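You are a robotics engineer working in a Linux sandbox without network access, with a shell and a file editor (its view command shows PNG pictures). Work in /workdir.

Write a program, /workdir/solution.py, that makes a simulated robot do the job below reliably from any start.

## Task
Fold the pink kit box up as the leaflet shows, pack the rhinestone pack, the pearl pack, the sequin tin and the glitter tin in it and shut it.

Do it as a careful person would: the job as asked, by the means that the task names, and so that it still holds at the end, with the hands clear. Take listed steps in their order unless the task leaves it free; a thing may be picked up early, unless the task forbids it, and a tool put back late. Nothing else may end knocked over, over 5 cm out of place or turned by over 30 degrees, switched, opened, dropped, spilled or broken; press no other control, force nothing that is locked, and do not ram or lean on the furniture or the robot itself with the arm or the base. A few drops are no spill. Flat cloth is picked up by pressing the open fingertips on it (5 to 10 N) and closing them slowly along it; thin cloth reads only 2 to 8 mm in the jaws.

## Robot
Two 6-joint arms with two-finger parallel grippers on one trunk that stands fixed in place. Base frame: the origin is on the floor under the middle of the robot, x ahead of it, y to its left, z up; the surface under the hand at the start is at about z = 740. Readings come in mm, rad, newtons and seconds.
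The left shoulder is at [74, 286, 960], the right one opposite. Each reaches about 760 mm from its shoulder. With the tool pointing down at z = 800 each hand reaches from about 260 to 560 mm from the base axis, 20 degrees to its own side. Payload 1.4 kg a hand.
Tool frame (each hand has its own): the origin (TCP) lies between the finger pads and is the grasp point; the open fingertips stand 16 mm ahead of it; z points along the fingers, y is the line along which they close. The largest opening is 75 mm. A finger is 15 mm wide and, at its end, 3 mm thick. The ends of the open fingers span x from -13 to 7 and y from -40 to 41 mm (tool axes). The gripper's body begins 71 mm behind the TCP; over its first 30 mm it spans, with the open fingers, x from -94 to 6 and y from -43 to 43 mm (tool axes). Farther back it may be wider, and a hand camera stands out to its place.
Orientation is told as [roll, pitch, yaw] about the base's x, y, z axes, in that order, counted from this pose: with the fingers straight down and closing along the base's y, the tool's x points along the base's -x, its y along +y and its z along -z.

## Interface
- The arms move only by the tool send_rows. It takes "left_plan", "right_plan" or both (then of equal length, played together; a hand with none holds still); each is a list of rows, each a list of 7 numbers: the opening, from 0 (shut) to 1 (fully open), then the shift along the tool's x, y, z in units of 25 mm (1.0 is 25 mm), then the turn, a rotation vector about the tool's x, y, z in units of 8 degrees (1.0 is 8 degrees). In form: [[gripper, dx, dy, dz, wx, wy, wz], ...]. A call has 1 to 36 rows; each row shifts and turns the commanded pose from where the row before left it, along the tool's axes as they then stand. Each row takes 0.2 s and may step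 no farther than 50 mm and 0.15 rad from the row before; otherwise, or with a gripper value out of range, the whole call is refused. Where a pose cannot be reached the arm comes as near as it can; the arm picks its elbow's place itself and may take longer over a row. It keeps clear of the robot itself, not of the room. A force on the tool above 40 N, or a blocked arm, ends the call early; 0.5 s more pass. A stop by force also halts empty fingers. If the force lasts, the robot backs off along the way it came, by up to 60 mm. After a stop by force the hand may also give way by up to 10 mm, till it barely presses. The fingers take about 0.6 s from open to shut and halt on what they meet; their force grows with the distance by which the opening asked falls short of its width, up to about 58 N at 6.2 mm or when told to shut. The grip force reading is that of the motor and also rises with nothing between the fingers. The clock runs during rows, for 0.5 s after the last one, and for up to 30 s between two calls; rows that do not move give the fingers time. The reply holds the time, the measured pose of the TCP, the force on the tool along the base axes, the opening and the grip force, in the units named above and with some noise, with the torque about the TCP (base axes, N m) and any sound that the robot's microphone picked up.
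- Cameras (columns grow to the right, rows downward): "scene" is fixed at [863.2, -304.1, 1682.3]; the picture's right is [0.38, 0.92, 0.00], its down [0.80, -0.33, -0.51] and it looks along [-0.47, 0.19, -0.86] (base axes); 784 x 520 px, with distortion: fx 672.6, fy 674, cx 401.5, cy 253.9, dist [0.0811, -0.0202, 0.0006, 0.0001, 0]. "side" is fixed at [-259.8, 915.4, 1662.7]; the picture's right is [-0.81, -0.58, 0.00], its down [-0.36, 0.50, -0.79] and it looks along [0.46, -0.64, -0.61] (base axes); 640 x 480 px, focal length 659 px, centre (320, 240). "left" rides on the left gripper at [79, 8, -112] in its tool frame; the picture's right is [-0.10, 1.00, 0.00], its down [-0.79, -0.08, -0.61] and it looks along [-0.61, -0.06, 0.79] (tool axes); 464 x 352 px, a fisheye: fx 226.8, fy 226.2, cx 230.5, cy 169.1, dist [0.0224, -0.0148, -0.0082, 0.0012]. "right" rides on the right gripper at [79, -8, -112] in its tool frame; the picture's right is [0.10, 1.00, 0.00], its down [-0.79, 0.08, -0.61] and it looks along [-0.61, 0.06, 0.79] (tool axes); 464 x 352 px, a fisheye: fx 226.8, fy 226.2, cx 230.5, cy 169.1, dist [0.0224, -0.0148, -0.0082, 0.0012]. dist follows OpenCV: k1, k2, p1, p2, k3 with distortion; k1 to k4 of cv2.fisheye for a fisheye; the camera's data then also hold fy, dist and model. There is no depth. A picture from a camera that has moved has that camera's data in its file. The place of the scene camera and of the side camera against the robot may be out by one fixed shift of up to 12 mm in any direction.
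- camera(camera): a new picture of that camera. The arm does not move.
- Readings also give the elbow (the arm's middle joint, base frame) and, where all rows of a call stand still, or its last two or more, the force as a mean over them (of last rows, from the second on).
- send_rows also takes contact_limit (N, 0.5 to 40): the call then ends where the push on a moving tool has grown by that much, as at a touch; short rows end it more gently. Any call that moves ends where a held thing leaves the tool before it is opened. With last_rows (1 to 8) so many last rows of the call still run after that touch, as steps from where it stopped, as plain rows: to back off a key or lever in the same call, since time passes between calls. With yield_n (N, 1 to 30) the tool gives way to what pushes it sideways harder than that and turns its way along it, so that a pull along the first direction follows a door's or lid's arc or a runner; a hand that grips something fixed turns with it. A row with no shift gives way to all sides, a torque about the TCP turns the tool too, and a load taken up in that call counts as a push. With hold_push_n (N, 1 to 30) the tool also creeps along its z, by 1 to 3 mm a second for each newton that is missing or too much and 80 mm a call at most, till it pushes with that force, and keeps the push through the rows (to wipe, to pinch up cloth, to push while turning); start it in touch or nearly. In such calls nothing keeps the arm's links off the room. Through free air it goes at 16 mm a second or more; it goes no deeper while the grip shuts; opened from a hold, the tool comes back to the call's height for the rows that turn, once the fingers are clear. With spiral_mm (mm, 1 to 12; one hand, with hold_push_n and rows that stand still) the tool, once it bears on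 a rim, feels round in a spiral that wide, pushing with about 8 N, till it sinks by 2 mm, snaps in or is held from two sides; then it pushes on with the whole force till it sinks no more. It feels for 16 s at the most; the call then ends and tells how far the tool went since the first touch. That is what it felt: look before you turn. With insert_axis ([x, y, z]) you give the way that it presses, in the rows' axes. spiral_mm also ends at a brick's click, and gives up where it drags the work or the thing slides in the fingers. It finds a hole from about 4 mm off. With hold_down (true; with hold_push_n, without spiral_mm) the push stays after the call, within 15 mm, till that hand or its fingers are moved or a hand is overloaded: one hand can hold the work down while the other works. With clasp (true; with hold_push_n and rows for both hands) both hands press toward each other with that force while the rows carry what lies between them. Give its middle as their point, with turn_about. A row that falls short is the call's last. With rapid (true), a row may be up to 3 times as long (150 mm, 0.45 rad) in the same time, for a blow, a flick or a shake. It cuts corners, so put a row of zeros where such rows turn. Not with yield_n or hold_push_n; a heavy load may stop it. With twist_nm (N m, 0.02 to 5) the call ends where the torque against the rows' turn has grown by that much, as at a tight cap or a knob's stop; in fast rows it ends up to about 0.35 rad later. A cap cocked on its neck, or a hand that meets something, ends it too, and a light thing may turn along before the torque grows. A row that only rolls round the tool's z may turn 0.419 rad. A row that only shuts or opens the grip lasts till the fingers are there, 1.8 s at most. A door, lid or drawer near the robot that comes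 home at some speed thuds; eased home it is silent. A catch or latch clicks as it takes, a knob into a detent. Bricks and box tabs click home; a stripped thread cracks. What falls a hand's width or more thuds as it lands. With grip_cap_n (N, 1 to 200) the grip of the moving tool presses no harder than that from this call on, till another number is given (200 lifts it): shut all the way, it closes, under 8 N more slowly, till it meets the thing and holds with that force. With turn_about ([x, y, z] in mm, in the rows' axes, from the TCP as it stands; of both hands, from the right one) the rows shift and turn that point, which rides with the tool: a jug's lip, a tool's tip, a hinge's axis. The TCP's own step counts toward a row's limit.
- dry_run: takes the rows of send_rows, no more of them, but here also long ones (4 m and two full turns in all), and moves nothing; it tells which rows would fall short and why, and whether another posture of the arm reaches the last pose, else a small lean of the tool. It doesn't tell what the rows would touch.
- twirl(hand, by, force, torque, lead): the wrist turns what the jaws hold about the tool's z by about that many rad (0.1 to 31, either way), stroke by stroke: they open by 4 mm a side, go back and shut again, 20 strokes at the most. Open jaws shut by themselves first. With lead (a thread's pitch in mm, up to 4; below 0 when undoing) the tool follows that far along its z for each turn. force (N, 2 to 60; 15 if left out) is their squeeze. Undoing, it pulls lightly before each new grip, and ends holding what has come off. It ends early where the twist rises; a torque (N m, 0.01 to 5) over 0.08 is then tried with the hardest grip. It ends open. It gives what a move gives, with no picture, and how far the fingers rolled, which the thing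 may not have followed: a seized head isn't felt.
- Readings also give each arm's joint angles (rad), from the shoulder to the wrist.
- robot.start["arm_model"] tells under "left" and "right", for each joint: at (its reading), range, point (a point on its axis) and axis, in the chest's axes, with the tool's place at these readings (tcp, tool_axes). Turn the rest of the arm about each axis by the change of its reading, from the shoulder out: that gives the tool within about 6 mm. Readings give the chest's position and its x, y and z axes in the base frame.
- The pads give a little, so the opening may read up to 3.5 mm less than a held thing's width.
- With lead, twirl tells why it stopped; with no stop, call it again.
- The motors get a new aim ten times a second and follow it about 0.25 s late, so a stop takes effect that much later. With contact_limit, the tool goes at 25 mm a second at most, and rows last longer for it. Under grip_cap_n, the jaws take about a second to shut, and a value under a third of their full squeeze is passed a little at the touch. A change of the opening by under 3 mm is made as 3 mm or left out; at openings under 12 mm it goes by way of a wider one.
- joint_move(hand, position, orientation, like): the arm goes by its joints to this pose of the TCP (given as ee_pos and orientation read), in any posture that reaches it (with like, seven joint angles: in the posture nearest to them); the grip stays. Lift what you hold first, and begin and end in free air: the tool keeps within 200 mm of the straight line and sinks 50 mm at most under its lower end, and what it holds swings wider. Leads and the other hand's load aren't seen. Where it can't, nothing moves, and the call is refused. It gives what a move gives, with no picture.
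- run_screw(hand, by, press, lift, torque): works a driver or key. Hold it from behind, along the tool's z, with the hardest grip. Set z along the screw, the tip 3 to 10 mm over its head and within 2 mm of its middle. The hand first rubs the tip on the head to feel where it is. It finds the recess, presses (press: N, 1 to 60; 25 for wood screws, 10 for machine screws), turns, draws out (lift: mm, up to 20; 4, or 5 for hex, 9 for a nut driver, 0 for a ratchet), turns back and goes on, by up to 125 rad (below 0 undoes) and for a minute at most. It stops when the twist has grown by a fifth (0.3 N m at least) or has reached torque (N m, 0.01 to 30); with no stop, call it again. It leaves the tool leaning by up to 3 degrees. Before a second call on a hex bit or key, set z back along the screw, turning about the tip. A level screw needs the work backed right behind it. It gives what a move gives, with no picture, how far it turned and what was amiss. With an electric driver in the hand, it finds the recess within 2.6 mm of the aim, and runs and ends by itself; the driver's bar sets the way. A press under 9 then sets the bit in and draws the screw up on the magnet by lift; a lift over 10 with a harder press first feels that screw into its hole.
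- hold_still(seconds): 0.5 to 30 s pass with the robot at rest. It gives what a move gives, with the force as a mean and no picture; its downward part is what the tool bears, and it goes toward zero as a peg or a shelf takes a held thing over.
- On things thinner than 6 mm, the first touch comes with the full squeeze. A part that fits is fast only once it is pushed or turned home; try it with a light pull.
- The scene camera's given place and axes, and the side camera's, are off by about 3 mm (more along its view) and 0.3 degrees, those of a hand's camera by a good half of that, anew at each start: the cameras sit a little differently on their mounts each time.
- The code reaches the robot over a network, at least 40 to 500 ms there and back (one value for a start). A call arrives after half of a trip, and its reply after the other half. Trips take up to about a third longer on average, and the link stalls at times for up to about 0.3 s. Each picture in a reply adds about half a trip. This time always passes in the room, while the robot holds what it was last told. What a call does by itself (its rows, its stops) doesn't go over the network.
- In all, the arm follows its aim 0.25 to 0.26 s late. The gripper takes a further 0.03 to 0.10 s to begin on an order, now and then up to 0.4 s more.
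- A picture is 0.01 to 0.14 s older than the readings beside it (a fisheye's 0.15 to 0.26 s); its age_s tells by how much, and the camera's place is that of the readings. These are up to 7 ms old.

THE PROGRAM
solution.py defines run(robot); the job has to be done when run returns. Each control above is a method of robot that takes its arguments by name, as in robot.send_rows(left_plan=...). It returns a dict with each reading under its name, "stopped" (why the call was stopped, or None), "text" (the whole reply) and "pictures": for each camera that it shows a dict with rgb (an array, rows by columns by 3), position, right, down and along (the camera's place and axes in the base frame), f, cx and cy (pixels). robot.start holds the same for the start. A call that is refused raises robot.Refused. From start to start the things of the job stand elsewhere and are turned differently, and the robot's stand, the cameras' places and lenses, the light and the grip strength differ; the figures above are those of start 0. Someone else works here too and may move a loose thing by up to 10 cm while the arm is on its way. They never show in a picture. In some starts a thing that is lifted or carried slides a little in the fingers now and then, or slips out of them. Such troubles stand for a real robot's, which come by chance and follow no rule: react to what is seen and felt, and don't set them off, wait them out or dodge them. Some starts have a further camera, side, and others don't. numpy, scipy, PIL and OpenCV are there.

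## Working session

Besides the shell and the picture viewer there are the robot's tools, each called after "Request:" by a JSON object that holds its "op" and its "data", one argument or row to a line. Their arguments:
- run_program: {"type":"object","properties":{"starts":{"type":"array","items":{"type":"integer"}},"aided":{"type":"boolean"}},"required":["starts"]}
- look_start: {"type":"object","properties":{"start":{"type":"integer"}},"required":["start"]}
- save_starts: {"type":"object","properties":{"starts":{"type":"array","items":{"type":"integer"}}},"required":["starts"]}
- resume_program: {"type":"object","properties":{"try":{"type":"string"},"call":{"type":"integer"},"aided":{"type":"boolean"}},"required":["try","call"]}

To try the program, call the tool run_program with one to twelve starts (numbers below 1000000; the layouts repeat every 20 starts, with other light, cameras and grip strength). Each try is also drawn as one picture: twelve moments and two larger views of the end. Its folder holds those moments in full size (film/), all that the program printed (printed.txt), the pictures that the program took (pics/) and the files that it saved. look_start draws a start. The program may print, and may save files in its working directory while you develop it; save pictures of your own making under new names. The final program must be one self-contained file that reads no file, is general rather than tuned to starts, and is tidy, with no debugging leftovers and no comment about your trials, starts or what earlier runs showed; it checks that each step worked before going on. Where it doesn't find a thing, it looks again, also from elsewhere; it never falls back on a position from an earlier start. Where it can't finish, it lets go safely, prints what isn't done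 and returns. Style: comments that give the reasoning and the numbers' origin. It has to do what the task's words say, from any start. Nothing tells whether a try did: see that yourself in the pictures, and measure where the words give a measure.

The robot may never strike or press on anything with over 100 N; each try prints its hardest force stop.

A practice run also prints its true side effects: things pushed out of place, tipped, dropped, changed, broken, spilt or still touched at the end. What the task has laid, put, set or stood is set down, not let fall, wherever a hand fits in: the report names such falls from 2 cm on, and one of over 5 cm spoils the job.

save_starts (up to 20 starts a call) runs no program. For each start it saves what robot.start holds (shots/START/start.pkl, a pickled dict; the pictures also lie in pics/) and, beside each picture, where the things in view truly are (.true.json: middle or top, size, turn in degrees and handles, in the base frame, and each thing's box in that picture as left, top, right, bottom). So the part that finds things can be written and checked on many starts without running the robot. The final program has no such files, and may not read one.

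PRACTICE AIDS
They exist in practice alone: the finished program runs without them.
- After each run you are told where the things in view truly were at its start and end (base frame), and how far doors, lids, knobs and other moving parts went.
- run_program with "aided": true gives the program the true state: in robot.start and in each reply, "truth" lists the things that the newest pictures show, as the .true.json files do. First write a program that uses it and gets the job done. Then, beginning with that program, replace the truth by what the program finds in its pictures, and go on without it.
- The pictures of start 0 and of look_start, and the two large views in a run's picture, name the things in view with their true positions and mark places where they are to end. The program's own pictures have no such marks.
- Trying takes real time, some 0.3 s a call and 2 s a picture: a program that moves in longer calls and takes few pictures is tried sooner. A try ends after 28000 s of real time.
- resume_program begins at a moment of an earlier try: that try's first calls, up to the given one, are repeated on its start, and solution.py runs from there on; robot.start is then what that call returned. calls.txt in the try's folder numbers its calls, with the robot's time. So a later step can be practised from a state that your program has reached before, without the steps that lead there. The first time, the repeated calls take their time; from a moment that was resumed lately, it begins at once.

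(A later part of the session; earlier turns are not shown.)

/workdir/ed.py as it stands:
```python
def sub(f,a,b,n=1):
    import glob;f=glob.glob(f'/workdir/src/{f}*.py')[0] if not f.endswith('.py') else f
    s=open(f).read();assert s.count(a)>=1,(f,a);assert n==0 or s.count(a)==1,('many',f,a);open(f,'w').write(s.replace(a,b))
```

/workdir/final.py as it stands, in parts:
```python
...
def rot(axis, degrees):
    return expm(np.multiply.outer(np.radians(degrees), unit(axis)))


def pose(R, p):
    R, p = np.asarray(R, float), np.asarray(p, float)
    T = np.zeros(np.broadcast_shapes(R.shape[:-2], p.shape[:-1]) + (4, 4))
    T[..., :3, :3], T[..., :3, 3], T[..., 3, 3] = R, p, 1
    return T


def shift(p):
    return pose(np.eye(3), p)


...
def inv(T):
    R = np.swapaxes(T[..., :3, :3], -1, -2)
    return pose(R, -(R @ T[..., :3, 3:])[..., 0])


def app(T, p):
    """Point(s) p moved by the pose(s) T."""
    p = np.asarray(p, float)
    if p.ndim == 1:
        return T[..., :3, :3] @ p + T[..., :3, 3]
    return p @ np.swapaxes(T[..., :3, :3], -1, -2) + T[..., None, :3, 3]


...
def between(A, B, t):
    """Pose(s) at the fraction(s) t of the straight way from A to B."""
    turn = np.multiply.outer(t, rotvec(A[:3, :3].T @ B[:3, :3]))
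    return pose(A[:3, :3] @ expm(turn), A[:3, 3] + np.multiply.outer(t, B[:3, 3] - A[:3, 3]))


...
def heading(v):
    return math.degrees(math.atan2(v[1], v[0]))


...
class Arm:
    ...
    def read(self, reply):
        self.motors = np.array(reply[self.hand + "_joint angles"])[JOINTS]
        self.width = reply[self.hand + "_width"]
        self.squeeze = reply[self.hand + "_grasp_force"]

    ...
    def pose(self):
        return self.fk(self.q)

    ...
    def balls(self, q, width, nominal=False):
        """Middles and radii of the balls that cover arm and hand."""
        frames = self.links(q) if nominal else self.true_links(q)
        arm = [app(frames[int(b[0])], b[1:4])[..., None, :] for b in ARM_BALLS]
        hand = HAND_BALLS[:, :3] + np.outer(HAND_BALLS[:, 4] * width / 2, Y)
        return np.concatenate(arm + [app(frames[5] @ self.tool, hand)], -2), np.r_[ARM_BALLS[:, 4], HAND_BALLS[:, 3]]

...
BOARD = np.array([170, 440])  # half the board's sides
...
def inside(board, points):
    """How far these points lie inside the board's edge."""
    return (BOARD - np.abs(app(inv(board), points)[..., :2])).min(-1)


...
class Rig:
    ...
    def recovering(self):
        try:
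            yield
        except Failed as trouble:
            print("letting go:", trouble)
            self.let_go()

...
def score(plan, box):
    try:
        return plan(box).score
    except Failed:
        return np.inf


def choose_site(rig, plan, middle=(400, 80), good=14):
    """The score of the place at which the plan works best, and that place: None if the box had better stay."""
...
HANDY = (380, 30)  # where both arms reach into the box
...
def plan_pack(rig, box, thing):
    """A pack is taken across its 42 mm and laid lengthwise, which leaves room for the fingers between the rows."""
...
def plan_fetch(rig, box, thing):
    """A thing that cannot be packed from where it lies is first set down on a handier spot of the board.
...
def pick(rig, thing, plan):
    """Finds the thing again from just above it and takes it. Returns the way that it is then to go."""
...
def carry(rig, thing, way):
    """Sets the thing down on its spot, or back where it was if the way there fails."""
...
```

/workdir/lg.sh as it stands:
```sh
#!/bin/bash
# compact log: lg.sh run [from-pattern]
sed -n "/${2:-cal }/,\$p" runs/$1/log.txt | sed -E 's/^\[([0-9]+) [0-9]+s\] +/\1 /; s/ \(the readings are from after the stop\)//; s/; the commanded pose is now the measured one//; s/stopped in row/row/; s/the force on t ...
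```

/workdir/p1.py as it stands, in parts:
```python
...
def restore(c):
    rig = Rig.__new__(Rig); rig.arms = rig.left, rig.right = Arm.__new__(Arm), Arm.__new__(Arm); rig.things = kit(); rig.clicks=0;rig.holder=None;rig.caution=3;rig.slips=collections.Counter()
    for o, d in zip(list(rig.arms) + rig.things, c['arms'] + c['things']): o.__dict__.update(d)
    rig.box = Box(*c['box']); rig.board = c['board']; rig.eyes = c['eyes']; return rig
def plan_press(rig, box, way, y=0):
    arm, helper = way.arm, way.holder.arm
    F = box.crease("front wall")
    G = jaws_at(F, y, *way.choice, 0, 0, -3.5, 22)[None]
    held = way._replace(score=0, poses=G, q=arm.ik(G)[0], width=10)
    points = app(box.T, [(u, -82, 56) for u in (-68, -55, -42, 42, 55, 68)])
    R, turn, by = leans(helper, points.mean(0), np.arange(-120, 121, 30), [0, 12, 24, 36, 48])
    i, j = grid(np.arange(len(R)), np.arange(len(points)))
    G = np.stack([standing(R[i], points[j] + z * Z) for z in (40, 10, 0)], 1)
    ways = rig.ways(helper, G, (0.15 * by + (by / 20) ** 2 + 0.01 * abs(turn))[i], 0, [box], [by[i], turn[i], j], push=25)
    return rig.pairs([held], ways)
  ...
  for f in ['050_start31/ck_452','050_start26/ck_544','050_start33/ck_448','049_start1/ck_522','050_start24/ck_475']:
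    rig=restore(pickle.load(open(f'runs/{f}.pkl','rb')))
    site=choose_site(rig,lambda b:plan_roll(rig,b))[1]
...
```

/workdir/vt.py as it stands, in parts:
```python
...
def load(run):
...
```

```bash
cd /workdir && for r in 065_start67 065_start43 065_start54; do echo == $r; W=125 ./lg.sh $r | grep -v "^[0-9]* find \|find_th\| bring (" | sed -E 's/ g [0-9,]+//' | tr '\n' '|' | sed -E 's/\|[0-9]+ /|/g' | cut -c1-5200; echo; done
```

```text
== 065_start67
120 cal  14 4 5 4 2 1 3 1 2 3 0 14 9 4 2 4 1 1 2 3 3 x 1 off [-13. -12.] ['scene', 'side']|MARK the sides true: |(326,27,0) rs=0/-0|rs l y28 f1 r0 t17: 0>20 => (326,27,0) rs=5/5|rs l y55 f1 r0 t24: 5>39 => (323,26,-0) rs=14/16|rs l y28 f1 r0 t24: 14>46 => (316,27,-0) rs=22/23|rs l y28 f1 r0 t30: 22>84 => (308,26,-1) rs=29/31|STOP row 3 (left hand): LEFT @ lift<fold<fold_<raise_flap|rs l y0 f1 r0 t36: 29>83 => (297,25,-2) rs=46/48|rs l y0 f1 r0 t32: 46>141 => (297,25,-2) rs=78/80|rs l y0 f1 r0 t32: 78>156 => (296,25,-2) rs=84/86 (rfe 0/-9) (rbe 0/-9)|drag to (383,87,0)|drag (379,85,0) (rfe 0/-9) (rbe 0/-9)|(380,85,0) ls=0/1 (rfe 0/-9) (rbe 0/-9)|ls l y0 f-1 r0 t17: 0>26 => (379,85,0) ls=8/8 (rfe 0/-9) (rbe 0/-9)|ls l y0 f-1 r12 t36: 8>57 => (382,85,0) ls=25/24 (rfe 0/-9) (rbe 0/-9)|LAG [-12.  -0.  19.] [ 1. -0.  0.] bend_over<fold<fold_ |ls l y-28 f-1 r0 t30: 25>128 => (388,85,1) ls=48/49 (rfe 0/-9) (rbe 0/-9)|ls l y0 f-1 r0 t26: 48>137 => (388,85,1) ls=70/70 (rfe 0/-9) (rbe 0/-9)|ls l y-55 f-1 r0 t26: 70>156 => (388,85,1) ls=80/81 (rfe 0/-9) (rbe 0/-9)|ls l y-55 f-1 r0 t26: 80>156 => (389,85,0) ls=84/83 (rfe 0/-9) (rbe 0/-9)|MARK the ears true: ls83 rs83|plan fold_ear: l 8 1 22|fold_ea (391,85,-0) ls=80/79 lbe=94/94 (rbe 0/-9)|drag to (398,87,10)|drag (396,83,10) (rbe 0/-9)|plan fold_ear: l 20 7 22|fold_ea (396,83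,10) rs=79/79 rbe=98/99 (rfe 0/-9)|plan fold_ear: r 4 1 22|fold_ea (396,84,10) ls=74/76 lfe=93/91 (rfe 0/-9)|drag to (368,87,0)|drag (364,86,0)|plan fold_ear: r 30 12 11|fold_ea (364,87,1) rs=80/80 rfe=94/92|MARK the front wall true: ls75 lfe91 lbe94 rs80 rfe92 rbe99|plan raise_front: r 0 -1 0 left side|look_at (364,84,1) fw=51/51 wt=10/10 iw=4/3 ls=85/83 rs=79/80|MARK the inner wall true: fw51 wt10 iw3 ls83 lfe91 lbe94 rs80 rfe92 rbe99|plan __init__: r 12 -1 0 right side|LAG [-2.  1. -3.] [  1.  -2. -26.] move<seat<lock_front |heard click, click|look_at (360,84,1) fw=90/90 wt=33/85 iw=68/94 ls=90/89 rs=90/89|MARK the lid flap true: fw90 wt85 iw94 ls89 lfe90 lbe94 rs89 rfe90 rbe99|(359,84,1) lf=0/0|lf l y0 f1 r0 t17: 0>20 => (359,84,1) lf=5/6|lf l y0 f1 r0 t36: 5>56 => (360,79,1) lf=23/24|STOP row 4 (left hand): LEFT @ fold<fold_<raise_flap<run|letting go: row 4 (left hand): LEFT|(359,72,1) lf=39/38|lf l y0 f1 r0 t32: 39>114 => (359,71,1) lf=67/67|MARK the left lid wing true: fw90 wt85 iw94 lf67 ls89 lfe90 lbe93 rs89 rfe90 rbe98|(359,71,1) llw=3/1|llw l y5 f-1 r-12 t17: 3>30 => (360,72,1) llw=10/9|llw l y5 f-1 r-12 t36: 10>59 => (362,71,0) llw=24/24|llw l y-10 f-1 r0 t36: 24>93 => (366,69,-0) llw=30/32|llw l y-10 f-1 r0 t36: 30>100 => (369,69,-1) llw=41/43|llw l y-10 f-1 r0 t32: 41>151 => (370,68,-1) llw=74/75|llw l y-10 f-1 r0 t32: 74>152 => (370,68,-1) llw=87/88|MARK the right lid wing true: fw90 wt85 iw94 lf67 ls89 lfe90 lbe93 llw88 rs89 rfe90 rbe98|drag to (353,72,0)|drag (350,70,-0)|(350,69,-0) rlw=0/0|rlw l y10 f-1 r0 t17: 0>27 => (350,70,-0) rlw=8/11|rlw l y-5 f1 r24 t30: 8>52 => (347,67,0) rlw=23/23|rlw l y10 f1 r12 t24: 23>130 => (338,62,4) rlw=39/41|rlw l y10 f1 r0 t32: 39>150 => (338,62,4) rlw=90/90|MARK packing the rhinestone pack true: fw90 wt85 iw94 lf66 ls90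 lfe90 lbe93 llw87 rs89 rfe90 rbe97 rlw90|plan pack: r 4 42|pack (338,62,4)|MARK packing the pearl pack true: fw90 wt85 iw95 lf66 ls90 lfe90 lbe93 llw87 rs89 rfe90 rbe97 rlw90|plan pack: r 4 42|pack (338,62,4)|MARK packing the sequin tin true: fw90 wt85 iw95 lf66 ls90 lfe90 lbe93 llw87 rs89 rfe90 rbe97 rlw90|plan pack: r 5 45|pack (338,62,4)|MARK packing the glitter tin true: fw90 wt85 iw95 lf66 ls90 lfe90 lbe93 llw87 rs89 rfe90 rbe97 rlw90|plan pack: r 14 45|pack (338,62,4)|MARK shutting the lid true: fw90 wt85 iw95 lf66 ls90 lfe90 lbe93 llw87 rs89 rfe90 rbe97 rlw90|shut (339,62,4) bw=0/0 lid=0/-0 lf=65/66|plan shut: l 5 1 -20|bring_l (343,55,4)|tuck (343,56,4) e(-0,2,-0) lid=60/59 lf=66/66|tuck (343,56,4) e(1,3,-0) bw=88/88 lid=90/94 lf=90/86|shut (343,55,4) e(1,2,-0) bw=89/88 lid=91/94 lf=90/86|shut (343,55,4) e(0,2,-0) bw=88/88 lid=92/94 lf=90/86|shut (343,55,4) e(1,2,-0) bw=89/88 lid=93/94 lf=90/86|shut (343,55,4) e(1,2,-0) bw=89/88 lid=92/94 lf=90/86|ALL DONE|MARK end true: fw90 wt83 iw96 bw88 lid94 lf86 ls90 lfe90 lbe93 llw88 rs90 rfe90 rbe92 rlw90|

== 065_start43
120 cal  5 7 4 2 2 2 x 1 1 1 3 1 9 5 3 3 3 2 3 1 2 1 2 off [-8.  7.] ['scene', 'side']|MARK the sides true: |(321,213,1) rs=0/-0|rs l y55 f-1 r0 t17: 0>19 => (321,213,1) rs=4/5|rs l y-28 f1 r12 t36: 4>42 => (319,213,0) rs=8/10|rs l y-28 f1 r12 t36: 8>55 => (314,212,0) rs=24/25|STOP row 9 (left hand): LEFT @ bend_over<fold<fold_<raise_flap|rs l y0 f1 r0 t24: 24>123 => (293,214,-2) rs=51/53|rs l y0 f1 r0 t32: 51>146 => (292,214,-2) rs=79/80|rs l y0 f1 r12 t32: 79>156 => (290,213,-2) rs=85/87 (rfe 0/-8) (rbe 0/-9)|drag to (380,216,0)|drag (378,217,-0) (rfe 0/-8) (rbe 0/-9)|(378,217,-0) ls=0/0 (rfe 0/-8) (rbe 0/-9)|ls l y0 f-1 r0 t17: 0>20 => (378,217,-0) ls=5/5 (rfe 0/-8) (rbe 0/-9)|ls l y0 f-1 r0 t30: 5>47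 => (378,217,-0) ls=23/22 (rfe 0/-8) (rbe 0/-9)|LAG [-15.  -0.  23.] [0. 0. 0.] bend_over<fold<fold_ |STOP stopped (left hand): FORCE 40 N @ fold<fold_<raise_flap<raise_sides|STOP row 1 (left hand): LEFT @ fold<fold_<raise_flap<raise_sides|letting go: row 1 (left hand): LEFT|(414,222,4) ls=57/58 (rfe 0/-8) (rbe 0/-9)|ls l y0 f-1 r12 t26: 57>150 => (414,222,4) ls=80/80 (rfe 0/-8) (rbe 0/-9)|ls l y0 f-1 r0 t20: 80>156 => (414,222,4) ls=82/81 (rfe 0/-8) (rbe 0/-9)|ls l y0 f-1 r0 t20: 82>156 => (414,222,4) ls=82/81 (rfe 0/-8) (rbe 0/-9)|ls l y0 f-1 r12 t20: 82>161 => (415,222,4) ls=81/81 (rfe 0/-8) (rbe 0/-9)|ls l y-28 f-1 r-12 t20: 81>162 => (417,223,4) ls=82/81 (rfe 0/-8) (rbe 0/-9)|MARK the ears true: ls81 rs84|plan fold_ear: l 6 0 22|fold_ea (417,223,4) ls=76/77 lbe=99/99 (rbe 0/-9)|drag to (365,216,0)|drag (362,217,1) (rbe 0/-9)|plan fold_ear: l 30 14 11|fold_ea (362,217,1) rs=81/82 rbe=93/93 (rfe 0/-8)|plan fold_ear: r 25 7 22|fold_ea (362,217,1) ls=77/76 lfe=94/94 (rfe 0/-8)|drag to (350,216,0)|drag (351,214,1)|plan fold_ear: r 29 13 11|fold_ea (351,214,1) rs=81/80 rfe=91/91|MARK the front wall true: ls76 lfe94 lbe98 rs80 rfe91 rbe93|plan raise_front: r 0 -1 0 left side|look_at (349,215,2) fw=50/50 wt=9/8 iw=4/3 ls=82/82 rs=81/80|MARK the inner wall true: fw50 wt8 iw3 ls82 lfe94 lbe98 rs80 rfe91 rbe93|plan __init__: r 11 -1 20 right side|LAG [-7.  2. -6.] [-15.  -8. -31.] move<over<lock_front |LAG [-6.  2. -5.] [-14.  -4. -15.] move<over<lock_front |STOP row 4 (right hand): LEFT @ move<over<lock_front<run|LAG [-5.  2. -5.] [ -8.  -4. -25.] move<seat<lock_front |look_at (346,213,2) fw=90/90 wt=80/75 iw=98/104 ls=89/88 rs=89/88|drag to (382,96,0)|drag (385,96,0)|plan __init__: r 8 -1 10 left side|LAG [-4.  5. -5.] [-12. -11. -20.] move<over<lock_front |LAG [-4.  5. -5.]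 [-13. -10. -13.] move<over<lock_front |heard click, click|look_at (383,97,1) fw=91/90 wt=35/82 iw=70/97 ls=90/89 rs=90/89|MARK the lid flap true: fw90 wt82 iw97 ls89 lfe90 lbe98 rs89 rfe90 rbe93|(383,97,1) lf=0/0|lf l y0 f1 r0 t17: 0>27 => (383,97,1) lf=8/10|STOP row 5 (left hand): LEFT @ lift<fold<fold_<raise_flap|lf l y0 f1 r0 t36: 8>60 => (382,96,1) lf=25/24|lf l y0 f1 r0 t36: 25>94 => (381,93,0) lf=41/40|lf l y0 f1 r0 t32: 41>114 => (382,93,0) lf=67/66|MARK the left lid wing true: fw90 wt82 iw97 lf66 ls89 lfe90 lbe98 rs89 rfe90 rbe92|(381,93,0) llw=5/0|llw l y-10 f-1 r0 t30: 5>48 => (381,93,0) llw=17/15|llw l y-10 f-1 r0 t30: 17>58 => (382,93,0) llw=26/29|llw l y-10 f-1 r0 t30: 26>135 => (383,93,0) llw=61/65|llw l y-10 f-1 r0 t26: 61>152 => (383,93,0) llw=88/89|MARK the right lid wing true: fw90 wt82 iw97 lf66 ls89 lfe90 lbe98 llw89 rs89 rfe90 rbe92|drag to (337,96,0)|drag (339,99,0)|(339,99,0) rlw=3/1|rlw l y10 f-1 r0 t17: 3>30 => (338,99,0) rlw=10/11|rlw l y-5 f1 r24 t30: 10>51 => (336,98,0) rlw=23/23|rlw l y-5 f1 r12 t24: 23>129 => (326,90,5) rlw=39/42|rlw l y-5 f1 r0 t32: 39>150 => (325,89,5) rlw=85/87|rlw l y10 f1 r12 t26: 85>152 => (325,89,5) rlw=90/92|MARK packing the rhinestone pack true: fw90 wt82 iw97 lf66 ls89 lfe90 lbe98 llw88 rs89 rfe90 rbe92 rlw92|plan pack: r 1 42|pack (325,89,5)|MARK packing the pearl pack true: fw90 wt82 iw97 lf66 ls89 lfe90 lbe98 llw88 rs89 rfe90 rbe92 rlw92|plan pack: r 3 42|pack (325,89,5)|MARK packing the sequin tin true: fw90 wt82 iw97 lf66 ls89 lfe90 lbe98 llw88 rs89 rfe90 rbe92 rlw92|plan pack: l -1 45|pack (325,89,5)|MARK packing the glitter tin true: fw90 wt82 iw97 lf66 ls89 lfe90 lbe98 llw88 rs89 rfe90 rbe92 rlw92|plan pack: r 15 45|pack (325,88,5)|MARK shutting the lid true: fw90 wt82 iw97 lf66 ls89 lfe90 lbe98 llw88 rs89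 rfe90 rbe92 rlw92|shut (325,89,5) bw=0/0 lid=0/-0 lf=64/66|drag to (397,67,0)|drag (399,66,0)|plan shut: l 7 1 -20|bring_l (402,57,0)|tuck (402,59,-0) lid=58/58 lf=65/65|tuck (401,58,-1) bw=89/88 lid=89/94 lf=90/-1 (lbe 99/90)|shut (402,59,-0) bw=88/88 lid=90/-1 lf=90/86 (lbe 99/90)|shut (402,59,-0) bw=89/-1 lid=92/94 lf=90/86|shut (402,59,-0) bw=90/88 lid=86/-1 lf=90/85 (lbe 99/90)|shut (402,58,-0) bw=86/-1 lid=96/94 lf=90/85|ALL DONE|MARK end true: fw90 wt79 iw100 bw88 lid94 lf85 ls90 lfe90 lbe90 llw88 rs90 rfe90 rbe90 rlw91|

== 065_start54
115 cal  11 7 6 2 6 0 1 1 1 1 1 11 7 4 2 2 2 1 4 2 2 2 off [-4.  5.] ['scene', 'side']|MARK the sides true: |(318,189,-0) rs=0/-0|rs l y0 f1 r0 t17: 0>20 => (318,189,-0) rs=0/0|rs l y0 f1 r0 t17: 0>26 => (318,189,-0) rs=3/4|rs l y0 f1 r0 t17: 3>29 => (318,189,-0) rs=8/9|rs l y0 f1 r12 t36: 8>55 => (311,188,-0) rs=20/22|STOP row 3 (left hand): LEFT @ lift<fold<fold_<raise_flap|rs l y0 f1 r0 t30: 20>35 => (305,189,-1) rs=19/20|rs l y0 f1 r12 t36: 19>66 => (298,188,-2) rs=34/36|rs l y-28 f1 r-12 t32: 34>134 => (296,188,-2) rs=70/72|rs l y0 f1 r12 t32: 70>156 => (295,188,-2) rs=82/84|rs l y0 f1 r12 t32: 82>156 => (293,188,-2) rs=83/85|rs l y0 f1 r12 t32: 83>161 => (290,188,-2) rs=83/85 (rfe 0/-8) (rbe 0/-8)|drag to (377,114,0)|drag (379,112,-0) (rfe 0/-8) (rbe 0/-8)|(379,112,-0) ls=1/0 (rfe 0/-8) (rbe 0/-8)|ls l y0 f-1 r0 t17: 1>26 => (378,112,-0) ls=4/4 (rfe 0/-8) (rbe 0/-8)|ls l y-55 f-1 r0 t36: 4>47 => (379,112,-1) ls=9/10 (rfe 0/-8) (rbe 0/-8)|STOP row 4 (left hand): LEFT @ fold<fold_<raise_flap<raise_sides|letting go: row 4 (left hand): LEFT|(380,112,-1) ls=25/26 (rfe 0/-8) (rbe 0/-8)|STOP row 7 (left hand): LEFT @ bend_over<fold<fold_<raise_flap|ls l y0 f-1 r0 t30: 25>128 => (387,115,3) ls=56/58 (rfe 0/-8) (rbe 0/-8)|ls l y0 f-1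 r0 t26: 56>144 => (387,115,2) ls=79/79 (rfe 0/-8) (rbe 0/-8)|ls l y0 f-1 r0 t26: 79>156 => (387,115,3) ls=83/83 (rfe 0/-8) (rbe 0/-8)|ls l y0 f-1 r0 t26: 83>156 => (387,115,2) ls=83/83 (rfe 0/-8) (rbe 0/-8)|MARK the ears true: ls83 rs82|plan fold_ear: l 15 3 22|fold_ea (389,115,2) ls=78/79 lbe=95/95 (rbe 0/-8)|drag to (347,114,0)|drag (348,114,-0)|plan fold_ear: l 26 13 11|fold_ea (349,114,-0) rs=80/81 rbe=95/95 (rfe 0/-8)|drag to (377,114,0)|drag (379,117,0)|plan fold_ear: r 9 4 22|fold_ea (379,117,-0) ls=79/78 lfe=93/93 (rfe 0/-8)|drag to (362,114,0)|drag (362,111,-0)|plan fold_ear: r 31 15 11|fold_ea (361,111,-0) rs=78/79 rfe=95/94|MARK the front wall true: ls79 lfe92 lbe95 rs79 rfe94 rbe95|plan raise_front: r 0 -1 0 left side|look_at (362,111,1) fw=51/50 wt=10/10 iw=4/4 ls=84/84 rs=80/79|MARK the inner wall true: fw50 wt10 iw4 ls84 lfe92 lbe95 rs79 rfe94 rbe95|plan __init__: r 11 -1 0 right side|LAG [-2.  4. -4.] [ -3.   4. -20.] move<over<lock_front |STOP row 4 (right hand): LEFT @ move<over<lock_front<run|heard click, click|look_at (361,110,1) fw=90/90 wt=80/80 iw=98/99 ls=90/89 rs=87/89|MARK the lid flap true: fw90 wt80 iw99 ls89 lfe90 lbe95 rs89 rfe90 rbe95|(360,110,1) lf=0/0|lf l y0 f1 r0 t17: 0>27 => (360,110,1) lf=8/10|lf l y0 f1 r0 t36: 8>47 => (360,107,0) lf=16/18|lf l y0 f1 r0 t36: 16>41 => (360,106,0) lf=22/22|STOP row 4 (left hand): LEFT @ fold<fold_<raise_flap<run|letting go: row 4 (left hand): LEFT|(359,101,0) lf=37/37|lf l y0 f1 r0 t32: 37>114 => (359,100,0) lf=63/63|MARK the left lid wing true: fw90 wt80 iw99 lf63 ls89 lfe90 lbe94 rs89 rfe90 rbe94|(359,100,0) llw=1/0|llw l y5 f1 r12 t17: 1>21 => (359,100,0) llw=2/0|llw l y5 f-1 r-12 t17: 2>23 => (360,100,0) llw=7/5|llw l y5 f-1 r-12 t36: 7>58 => (362,100,0) llw=24/26|llw l y-10 f-1 r0 t36: 24>98 => (366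,99,-1) llw=33/36|llw l y-10 f-1 r0 t36: 33>135 => (366,99,-1) llw=73/76|llw l y-10 f-1 r0 t32: 73>152 => (366,100,-1) llw=88/89|MARK the right lid wing true: fw90 wt80 iw99 lf63 ls89 lfe90 lbe94 llw89 rs89 rfe90 rbe94|drag to (377,84,9)|drag (378,83,10)|(377,83,10) rlw=2/0|rlw l y10 f1 r0 t17: 2>28 => (377,83,10) rlw=5/5|rlw l y-5 f1 r12 t30: 5>49 => (374,79,10) rlw=18/20|STOP row 3 (left hand): LEFT @ lift<fold<fold_<raise_flap|rlw l y10 f1 r12 t30: 18>39 => (373,82,10) rlw=19/20|rlw l y25 f1 r24 t36: 19>68 => (371,79,11) rlw=32/34|rlw l y10 f1 r0 t36: 32>135 => (370,79,11) rlw=74/76|rlw l y10 f1 r0 t26: 74>152 => (370,79,12) rlw=90/90|MARK packing the rhinestone pack true: fw90 wt80 iw99 lf62 ls89 lfe90 lbe94 llw88 rs89 rfe90 rbe94 rlw90|plan pack: r 10 43|pack (370,78,12)|MARK packing the pearl pack true: fw90 wt80 iw99 lf62 ls89 lfe90 lbe94 llw88 rs89 rfe90 rbe94 rlw90|plan pack: r 3 42|pack (370,78,12)|MARK packing the sequin tin true: fw90 wt80 iw99 lf62 ls89 lfe90 lbe94 llw88 rs89 rfe90 rbe94 rlw90|plan pack: l 2 45|pack (370,78,12)|MARK packing the glitter tin true: fw90 wt80 iw99 lf62 ls89 lfe90 lbe94 llw88 rs89 rfe90 rbe94 rlw90|plan pack: r 15 45|pack (370,78,12)|MARK shutting the lid true: fw90 wt80 iw99 lf62 ls89 lfe90 lbe94 llw88 rs89 rfe90 rbe94 rlw90|shut (371,79,12) bw=0/0 lid=0/-0 lf=64/62|plan shut: l 7 1 -10|bring_l (374,73,12)|tuck (373,74,11) lid=56/55 lf=62/62|tuck (373,75,11) e(-0,2,0) bw=88/88 lid=91/94 lf=90/-1|shut (374,74,11) bw=85/88 lid=93/94 lf=90/-1|shut (373,77,11) e(0,3,0) bw=89/88 lid=92/94 lf=90/85|shut (374,74,12) bw=85/88 lid=94/95 lf=90/-1|shut (374,76,12) e(0,2,1) bw=88/88 lid=90/95 lf=90/85|ALL DONE|MARK end true: fw90 wt79 iw100 bw88 lid95 lf85 ls90 lfe90 lbe90 llw88 rs90 rfe90 rbe90 rlw89|
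```

```bash
cd /workdir && python3 - <<'E'
from ed import sub
sub('09','''    loose = [app(thing.T, thing.corners[::2] * [1, 1, 0]) for thing in rig.things if thing.T is not None and thing.in_box is None]
    points = np.vstack(loose + [np.zeros(3)])
    for site in T:
        room = shape.room(app(inv(between(box.T, site, np.linspace(0, 1, 9))), points), np.full(len(points), 9))
        if room.min() > min(12, room[0] - 1):
            yield site
''','''    loose = [thing.balls() for thing in rig.things if thing.T is not None and thing.in_box is None]
    for site in T:
        backward = inv(between(box.T, site, np.linspace(0, 1, 13)))
        rooms = (shape.room(app(backward, middles), radii) for middles, radii in loose)
        if all(room.min() > min(15, room[0] - 1) for room in rooms):  # from a thing that is closer, it has to move away
            yield site
''')
sub('06','''    def room(self, box, middles, radii):''','''    def balls(self):
        """Two balls that cover it."""
        return app(self.T, np.outer([-1, 1], np.diff(self.half) * Y)), np.full(2, 23 if self.round else 27)

    def room(self, box, middles, radii):''')
sub('07','''        # The leaflet stands beyond the middle of the board's far edge and leans away from it.
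        leaflet = np.maximum((BOARD[0] + 15 - u) * 0.9 + (height + 10) * 0.42, abs(v + 35) - 260) - radii
''','''        # The leaflet stands beyond the board's far edge, up to 14 degrees askew, and leans away from it.
        foot = BOARD[0] + 15
        for at in (app(inv(self.board), thing.T[:3, 3]) for thing in self.things if thing.T is not None):
            if at[0] + 45 > BOARD[0] + 15:  # where a thing lies, it must stand farther back
                foot = np.maximum(foot, at[0] + 45 - 0.25 * abs(v - at[1]))
        leaflet = np.maximum((foot - u) * 0.9 + (height + 10) * 0.42, abs(v + 80) - 280) - radii
''')
sub('12','[0, -20, 20, -32, 32, -42, 42, -50]','[0, -20, 20, -32, 32, 38, -42, -50]')
sub('12','''def pack(rig, name):''','''def clear_the_blank(rig):
    """The blank creeps toward the robot while its first side is folded, and could push a thing out of reach."""
    for thing in rig.things:
        if thing.T[0, 3] < 245 and rig.box.room(*thing.balls()) < 45:
            with rig.recovering():
                carry(rig, thing, pick(rig, thing, functools.partial(plan_fetch, rig, thing=thing)))


def pack(rig, name):''')
sub('13','''("finding the blank", get_ready), ("the sides", raise_sides), ("the ears", fold_ears),
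          ("the front wall"''','''("finding the blank", get_ready), ("making room", clear_the_blank), ("the sides", raise_sides),
          ("the ears", fold_ears), ("the front wall"''')
E
cat > q3.py <<'E'
exec(open('p1.py').read().split('def plan_press')[0])
import time
for f in ['065_start51/ck_833']:
    rig=restore(pickle.load(open(f'runs/{f}.pkl','rb')))
    for a in rig.arms: a.q_goal=a.q0
    for t,p in ((rig.things[2],[530,-88,751]),(rig.things[3],[184,-50,758])):
        t.T=shift(p);t0=time.time()
        print('as it was',t.name,[(round(s),None if T is None else T[:2,3].round()) for s,T in (choose_site(rig,lambda b:pl(rig,b,t),HANDY,45) for pl in (plan_pack,plan_fetch)) if s<1e9],time.time()-t0)
    for t in rig.things:
        if t.in_box is None: t.T=None
    for t,yaw in ((rig.things[3],0),(rig.things[1],-25),(rig.things[1],20),(rig.things[1],65),(rig.things[1],110)):
        keep=t.T,t.in_box;t.in_box=None
        print(f,t.name,yaw,'board',rig.board[:2,3].round(),round(heading(rig.board[:3,0])))
        for x in (580,540,505,195,185,175):
            s=f'{x} '
            for y in (200,60,-100,-170,-240):
                p=np.array([x,y,758.]);
                if inside(rig.board,p)<-20: p[2]=749
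                t.T=pose(rot(Z,yaw),p)
                if rig.box.room(p[None],np.array([35]))<0: s+='    B    ';continue
                a=score(lambda b:plan_pack(rig,b,t),rig.box);b=score(lambda b:plan_fetch(rig,b,t),rig.box) if a>30 else 0
                s+=f'{min(a,999):3.0f}/{min(b,999):<3.0f}  '.replace('999',' - ')
            print(s)
        t.T,t.in_box=keep
E
ls runs/065_start51/*.pkl | tr '\n' ' '; time python3 q3.py
```

```text
runs/065_start51/ck_120.pkl runs/065_start51/ck_344.pkl runs/065_start51/ck_426.pkl runs/065_start51/ck_444.pkl runs/065_start51/ck_482.pkl runs/065_start51/ck_570.pkl runs/065_start51/ck_667.pkl runs/065_start51/ck_792.pkl runs/065_start51/ck_818.pkl runs/065_start51/ck_833.pkl runs/065_start51/ck_852.pkl runs/065_start51/looks.pkl runs/065_start51/rows.pkl as it was sequin tin [(8, None), (11, None)] 0.9033076763153076
as it was glitter tin [(58, array([383., 118.]))] 177.80483984947205
065_start51/ck_833 glitter tin 0 board [323. 148.] 0
580   3/0      7/0      9/0      8/0      8/0    
540   3/0      4/0      8/0      7/0      7/0    
505   1/0      3/0      6/0      6/0      6/0    
195  - / -    - / -    - / -    - /29    - /29   
185  - / -    - / -    - / -    - /61    - /61   
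175  - / -    - / -    - / -    - / -    - / -   
065_start51/ck_833 pearl pack -25 board [323. 148.] 0
580   1/0     - /24     9/0      5/0      5/0    
540   0/0      8/0      5/0      5/0      5/0    
505  -1/0      1/0      5/0      5/0      5/0    
195  - / -    - / -    - /39    - /39    - /40   
185  - / -    - / -    - /71    - /71    - /72   
175  - / -    - / -    - / -    - / -    - / -   
065_start51/ck_833 pearl pack 20 board [323. 148.] 0
580   6/0     10/0     - /21    - /15     4/0    
540   6/0      6/0     14/0      3/0      3/0    
505   6/0      6/0      3/0      3/0      3/0    
195  - / -    - / -    - / -    - /39    - /40   
185  - / -    - / -    - / -    - /71    - /72   
175  - / -    - / -    - / -    - / -    - / -   
065_start51/ck_833 pearl pack 65 board [323. 148.] 0
580   7/0      7/0      9/0      7/0      7/0    
540   7/0      7/0      7/0      7/0      6/0    
505   6/0      6/0      5/0      5/0      5/0    
195  - / -    - / -    - /30    - /30    - /30   
185  - / -    - / -    - /62    - /62    - /62   
175  - / -    - / -    - / -    - / -    - / -   
065_start51/ck_833 pearl pack 110 board [323. 148.] 0
580   6/0     12/0      7/0      7/0      5/0    
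540   6/0      6/0      7/0      7/0      5/0    
505   6/0      6/0      5/0      5/0      5/0    
195  - / -    - / -    - / -    - /30    - /30   
185  - / -    - / -    - / -    - /62    - /62   
175  - / -    - / -    - / -    - / -    - / -   
real	3m53.764s
user	3m42.820s
sys	0m10.808s
```

```bash
cd /workdir && ls && wc -l src/* && cat mk.sh
```

```text
__pycache__
a1.py
a10.py
a11.py
a2.py
a3.py
a4.py
a5.py
a6.py
a7.py
a8.py
a9.py
arm.py
arm_old.py
b1.py
b2.py
b3.py
b4.py
b5.py
box.py
cal19.pkl
caldata.pkl
cam.py
camc.py
dev.py
dev0.py
dev2.py
dev3.py
dev4.py
devw.py
e1.py
e10.py
e11.py
e12.py
e13.py
e14.py
e15.py
e16.py
e17.py
e18.py
e19.py
e2.py
e20.py
e21.py
e3.py
e4.py
e5.py
e6.py
e7.py
e8.py
e9.py
ea.py
ed.py
final.py
flat.py
geo.py
head.py
jl.py
kin.py
lg.sh
lib.py
lib0.py
lk.py
log.txt
lv.py
mk.sh
mock.py
mock2.py
mock3.py
mock_a.txt
mock_all.txt
mock_b.txt
p1.py
p2.py
p3.py
pics
pn.py
probe.py
ps.py
pv.py
q1.py
q2.py
q3.py
q4.py
q5.py
rf.py
rl.py
ro.py
runs
rw.py
see.py
sh.py
shots
solution.py
src
src_059
src_060
src_062
start0
t1.py
t2.py
t3.py
t4.py
t5.py
tab.py
tr.py
v
vt.py
w1.py
w2.py
w3.py
w4.py
w5.py
w6.py
w7.py
w8.py
x1.py
x2.py
x3.py
x4.py
    19 src/00_head.py
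   137 src/01_geo.py
   259 src/02_arm.py
    47 src/03_cam.py
    73 src/04_box.py
   212 src/05_see.py
   139 src/06_find.py
   269 src/07_rig.py
    79 src/08_start.py
   106 src/09_drag.py
   204 src/10_flaps.py
   301 src/11_front.py
   141 src/12_pack.py
   216 src/13_shut.py
  2202 total
#!/bin/bash
# usage: mk.sh [extra.py|-] [checkpoint.pkl ...] ; UNTIL='step name' ; mk.sh final -> clean program
cat src/*.py > final.py
if [ "$1" = final ]; then cp final.py solution.py; else
cat final.py devw.py > solution.py
[ -n "$1" -a "$1" != - ] && cat $1 >> solution.py
shift
if [ -n "$1" ]; then echo "CK=[" >> solution.py; for c in "$@"; do echo "'$(base64 -w0 $c)'," >> solution.py; done; echo "]" >> solution.py; fi
[ -n "$UNTIL" ] && echo "UNTIL='$UNTIL'" >> solution.py
fi
python3 -m py_compile solution.py
```

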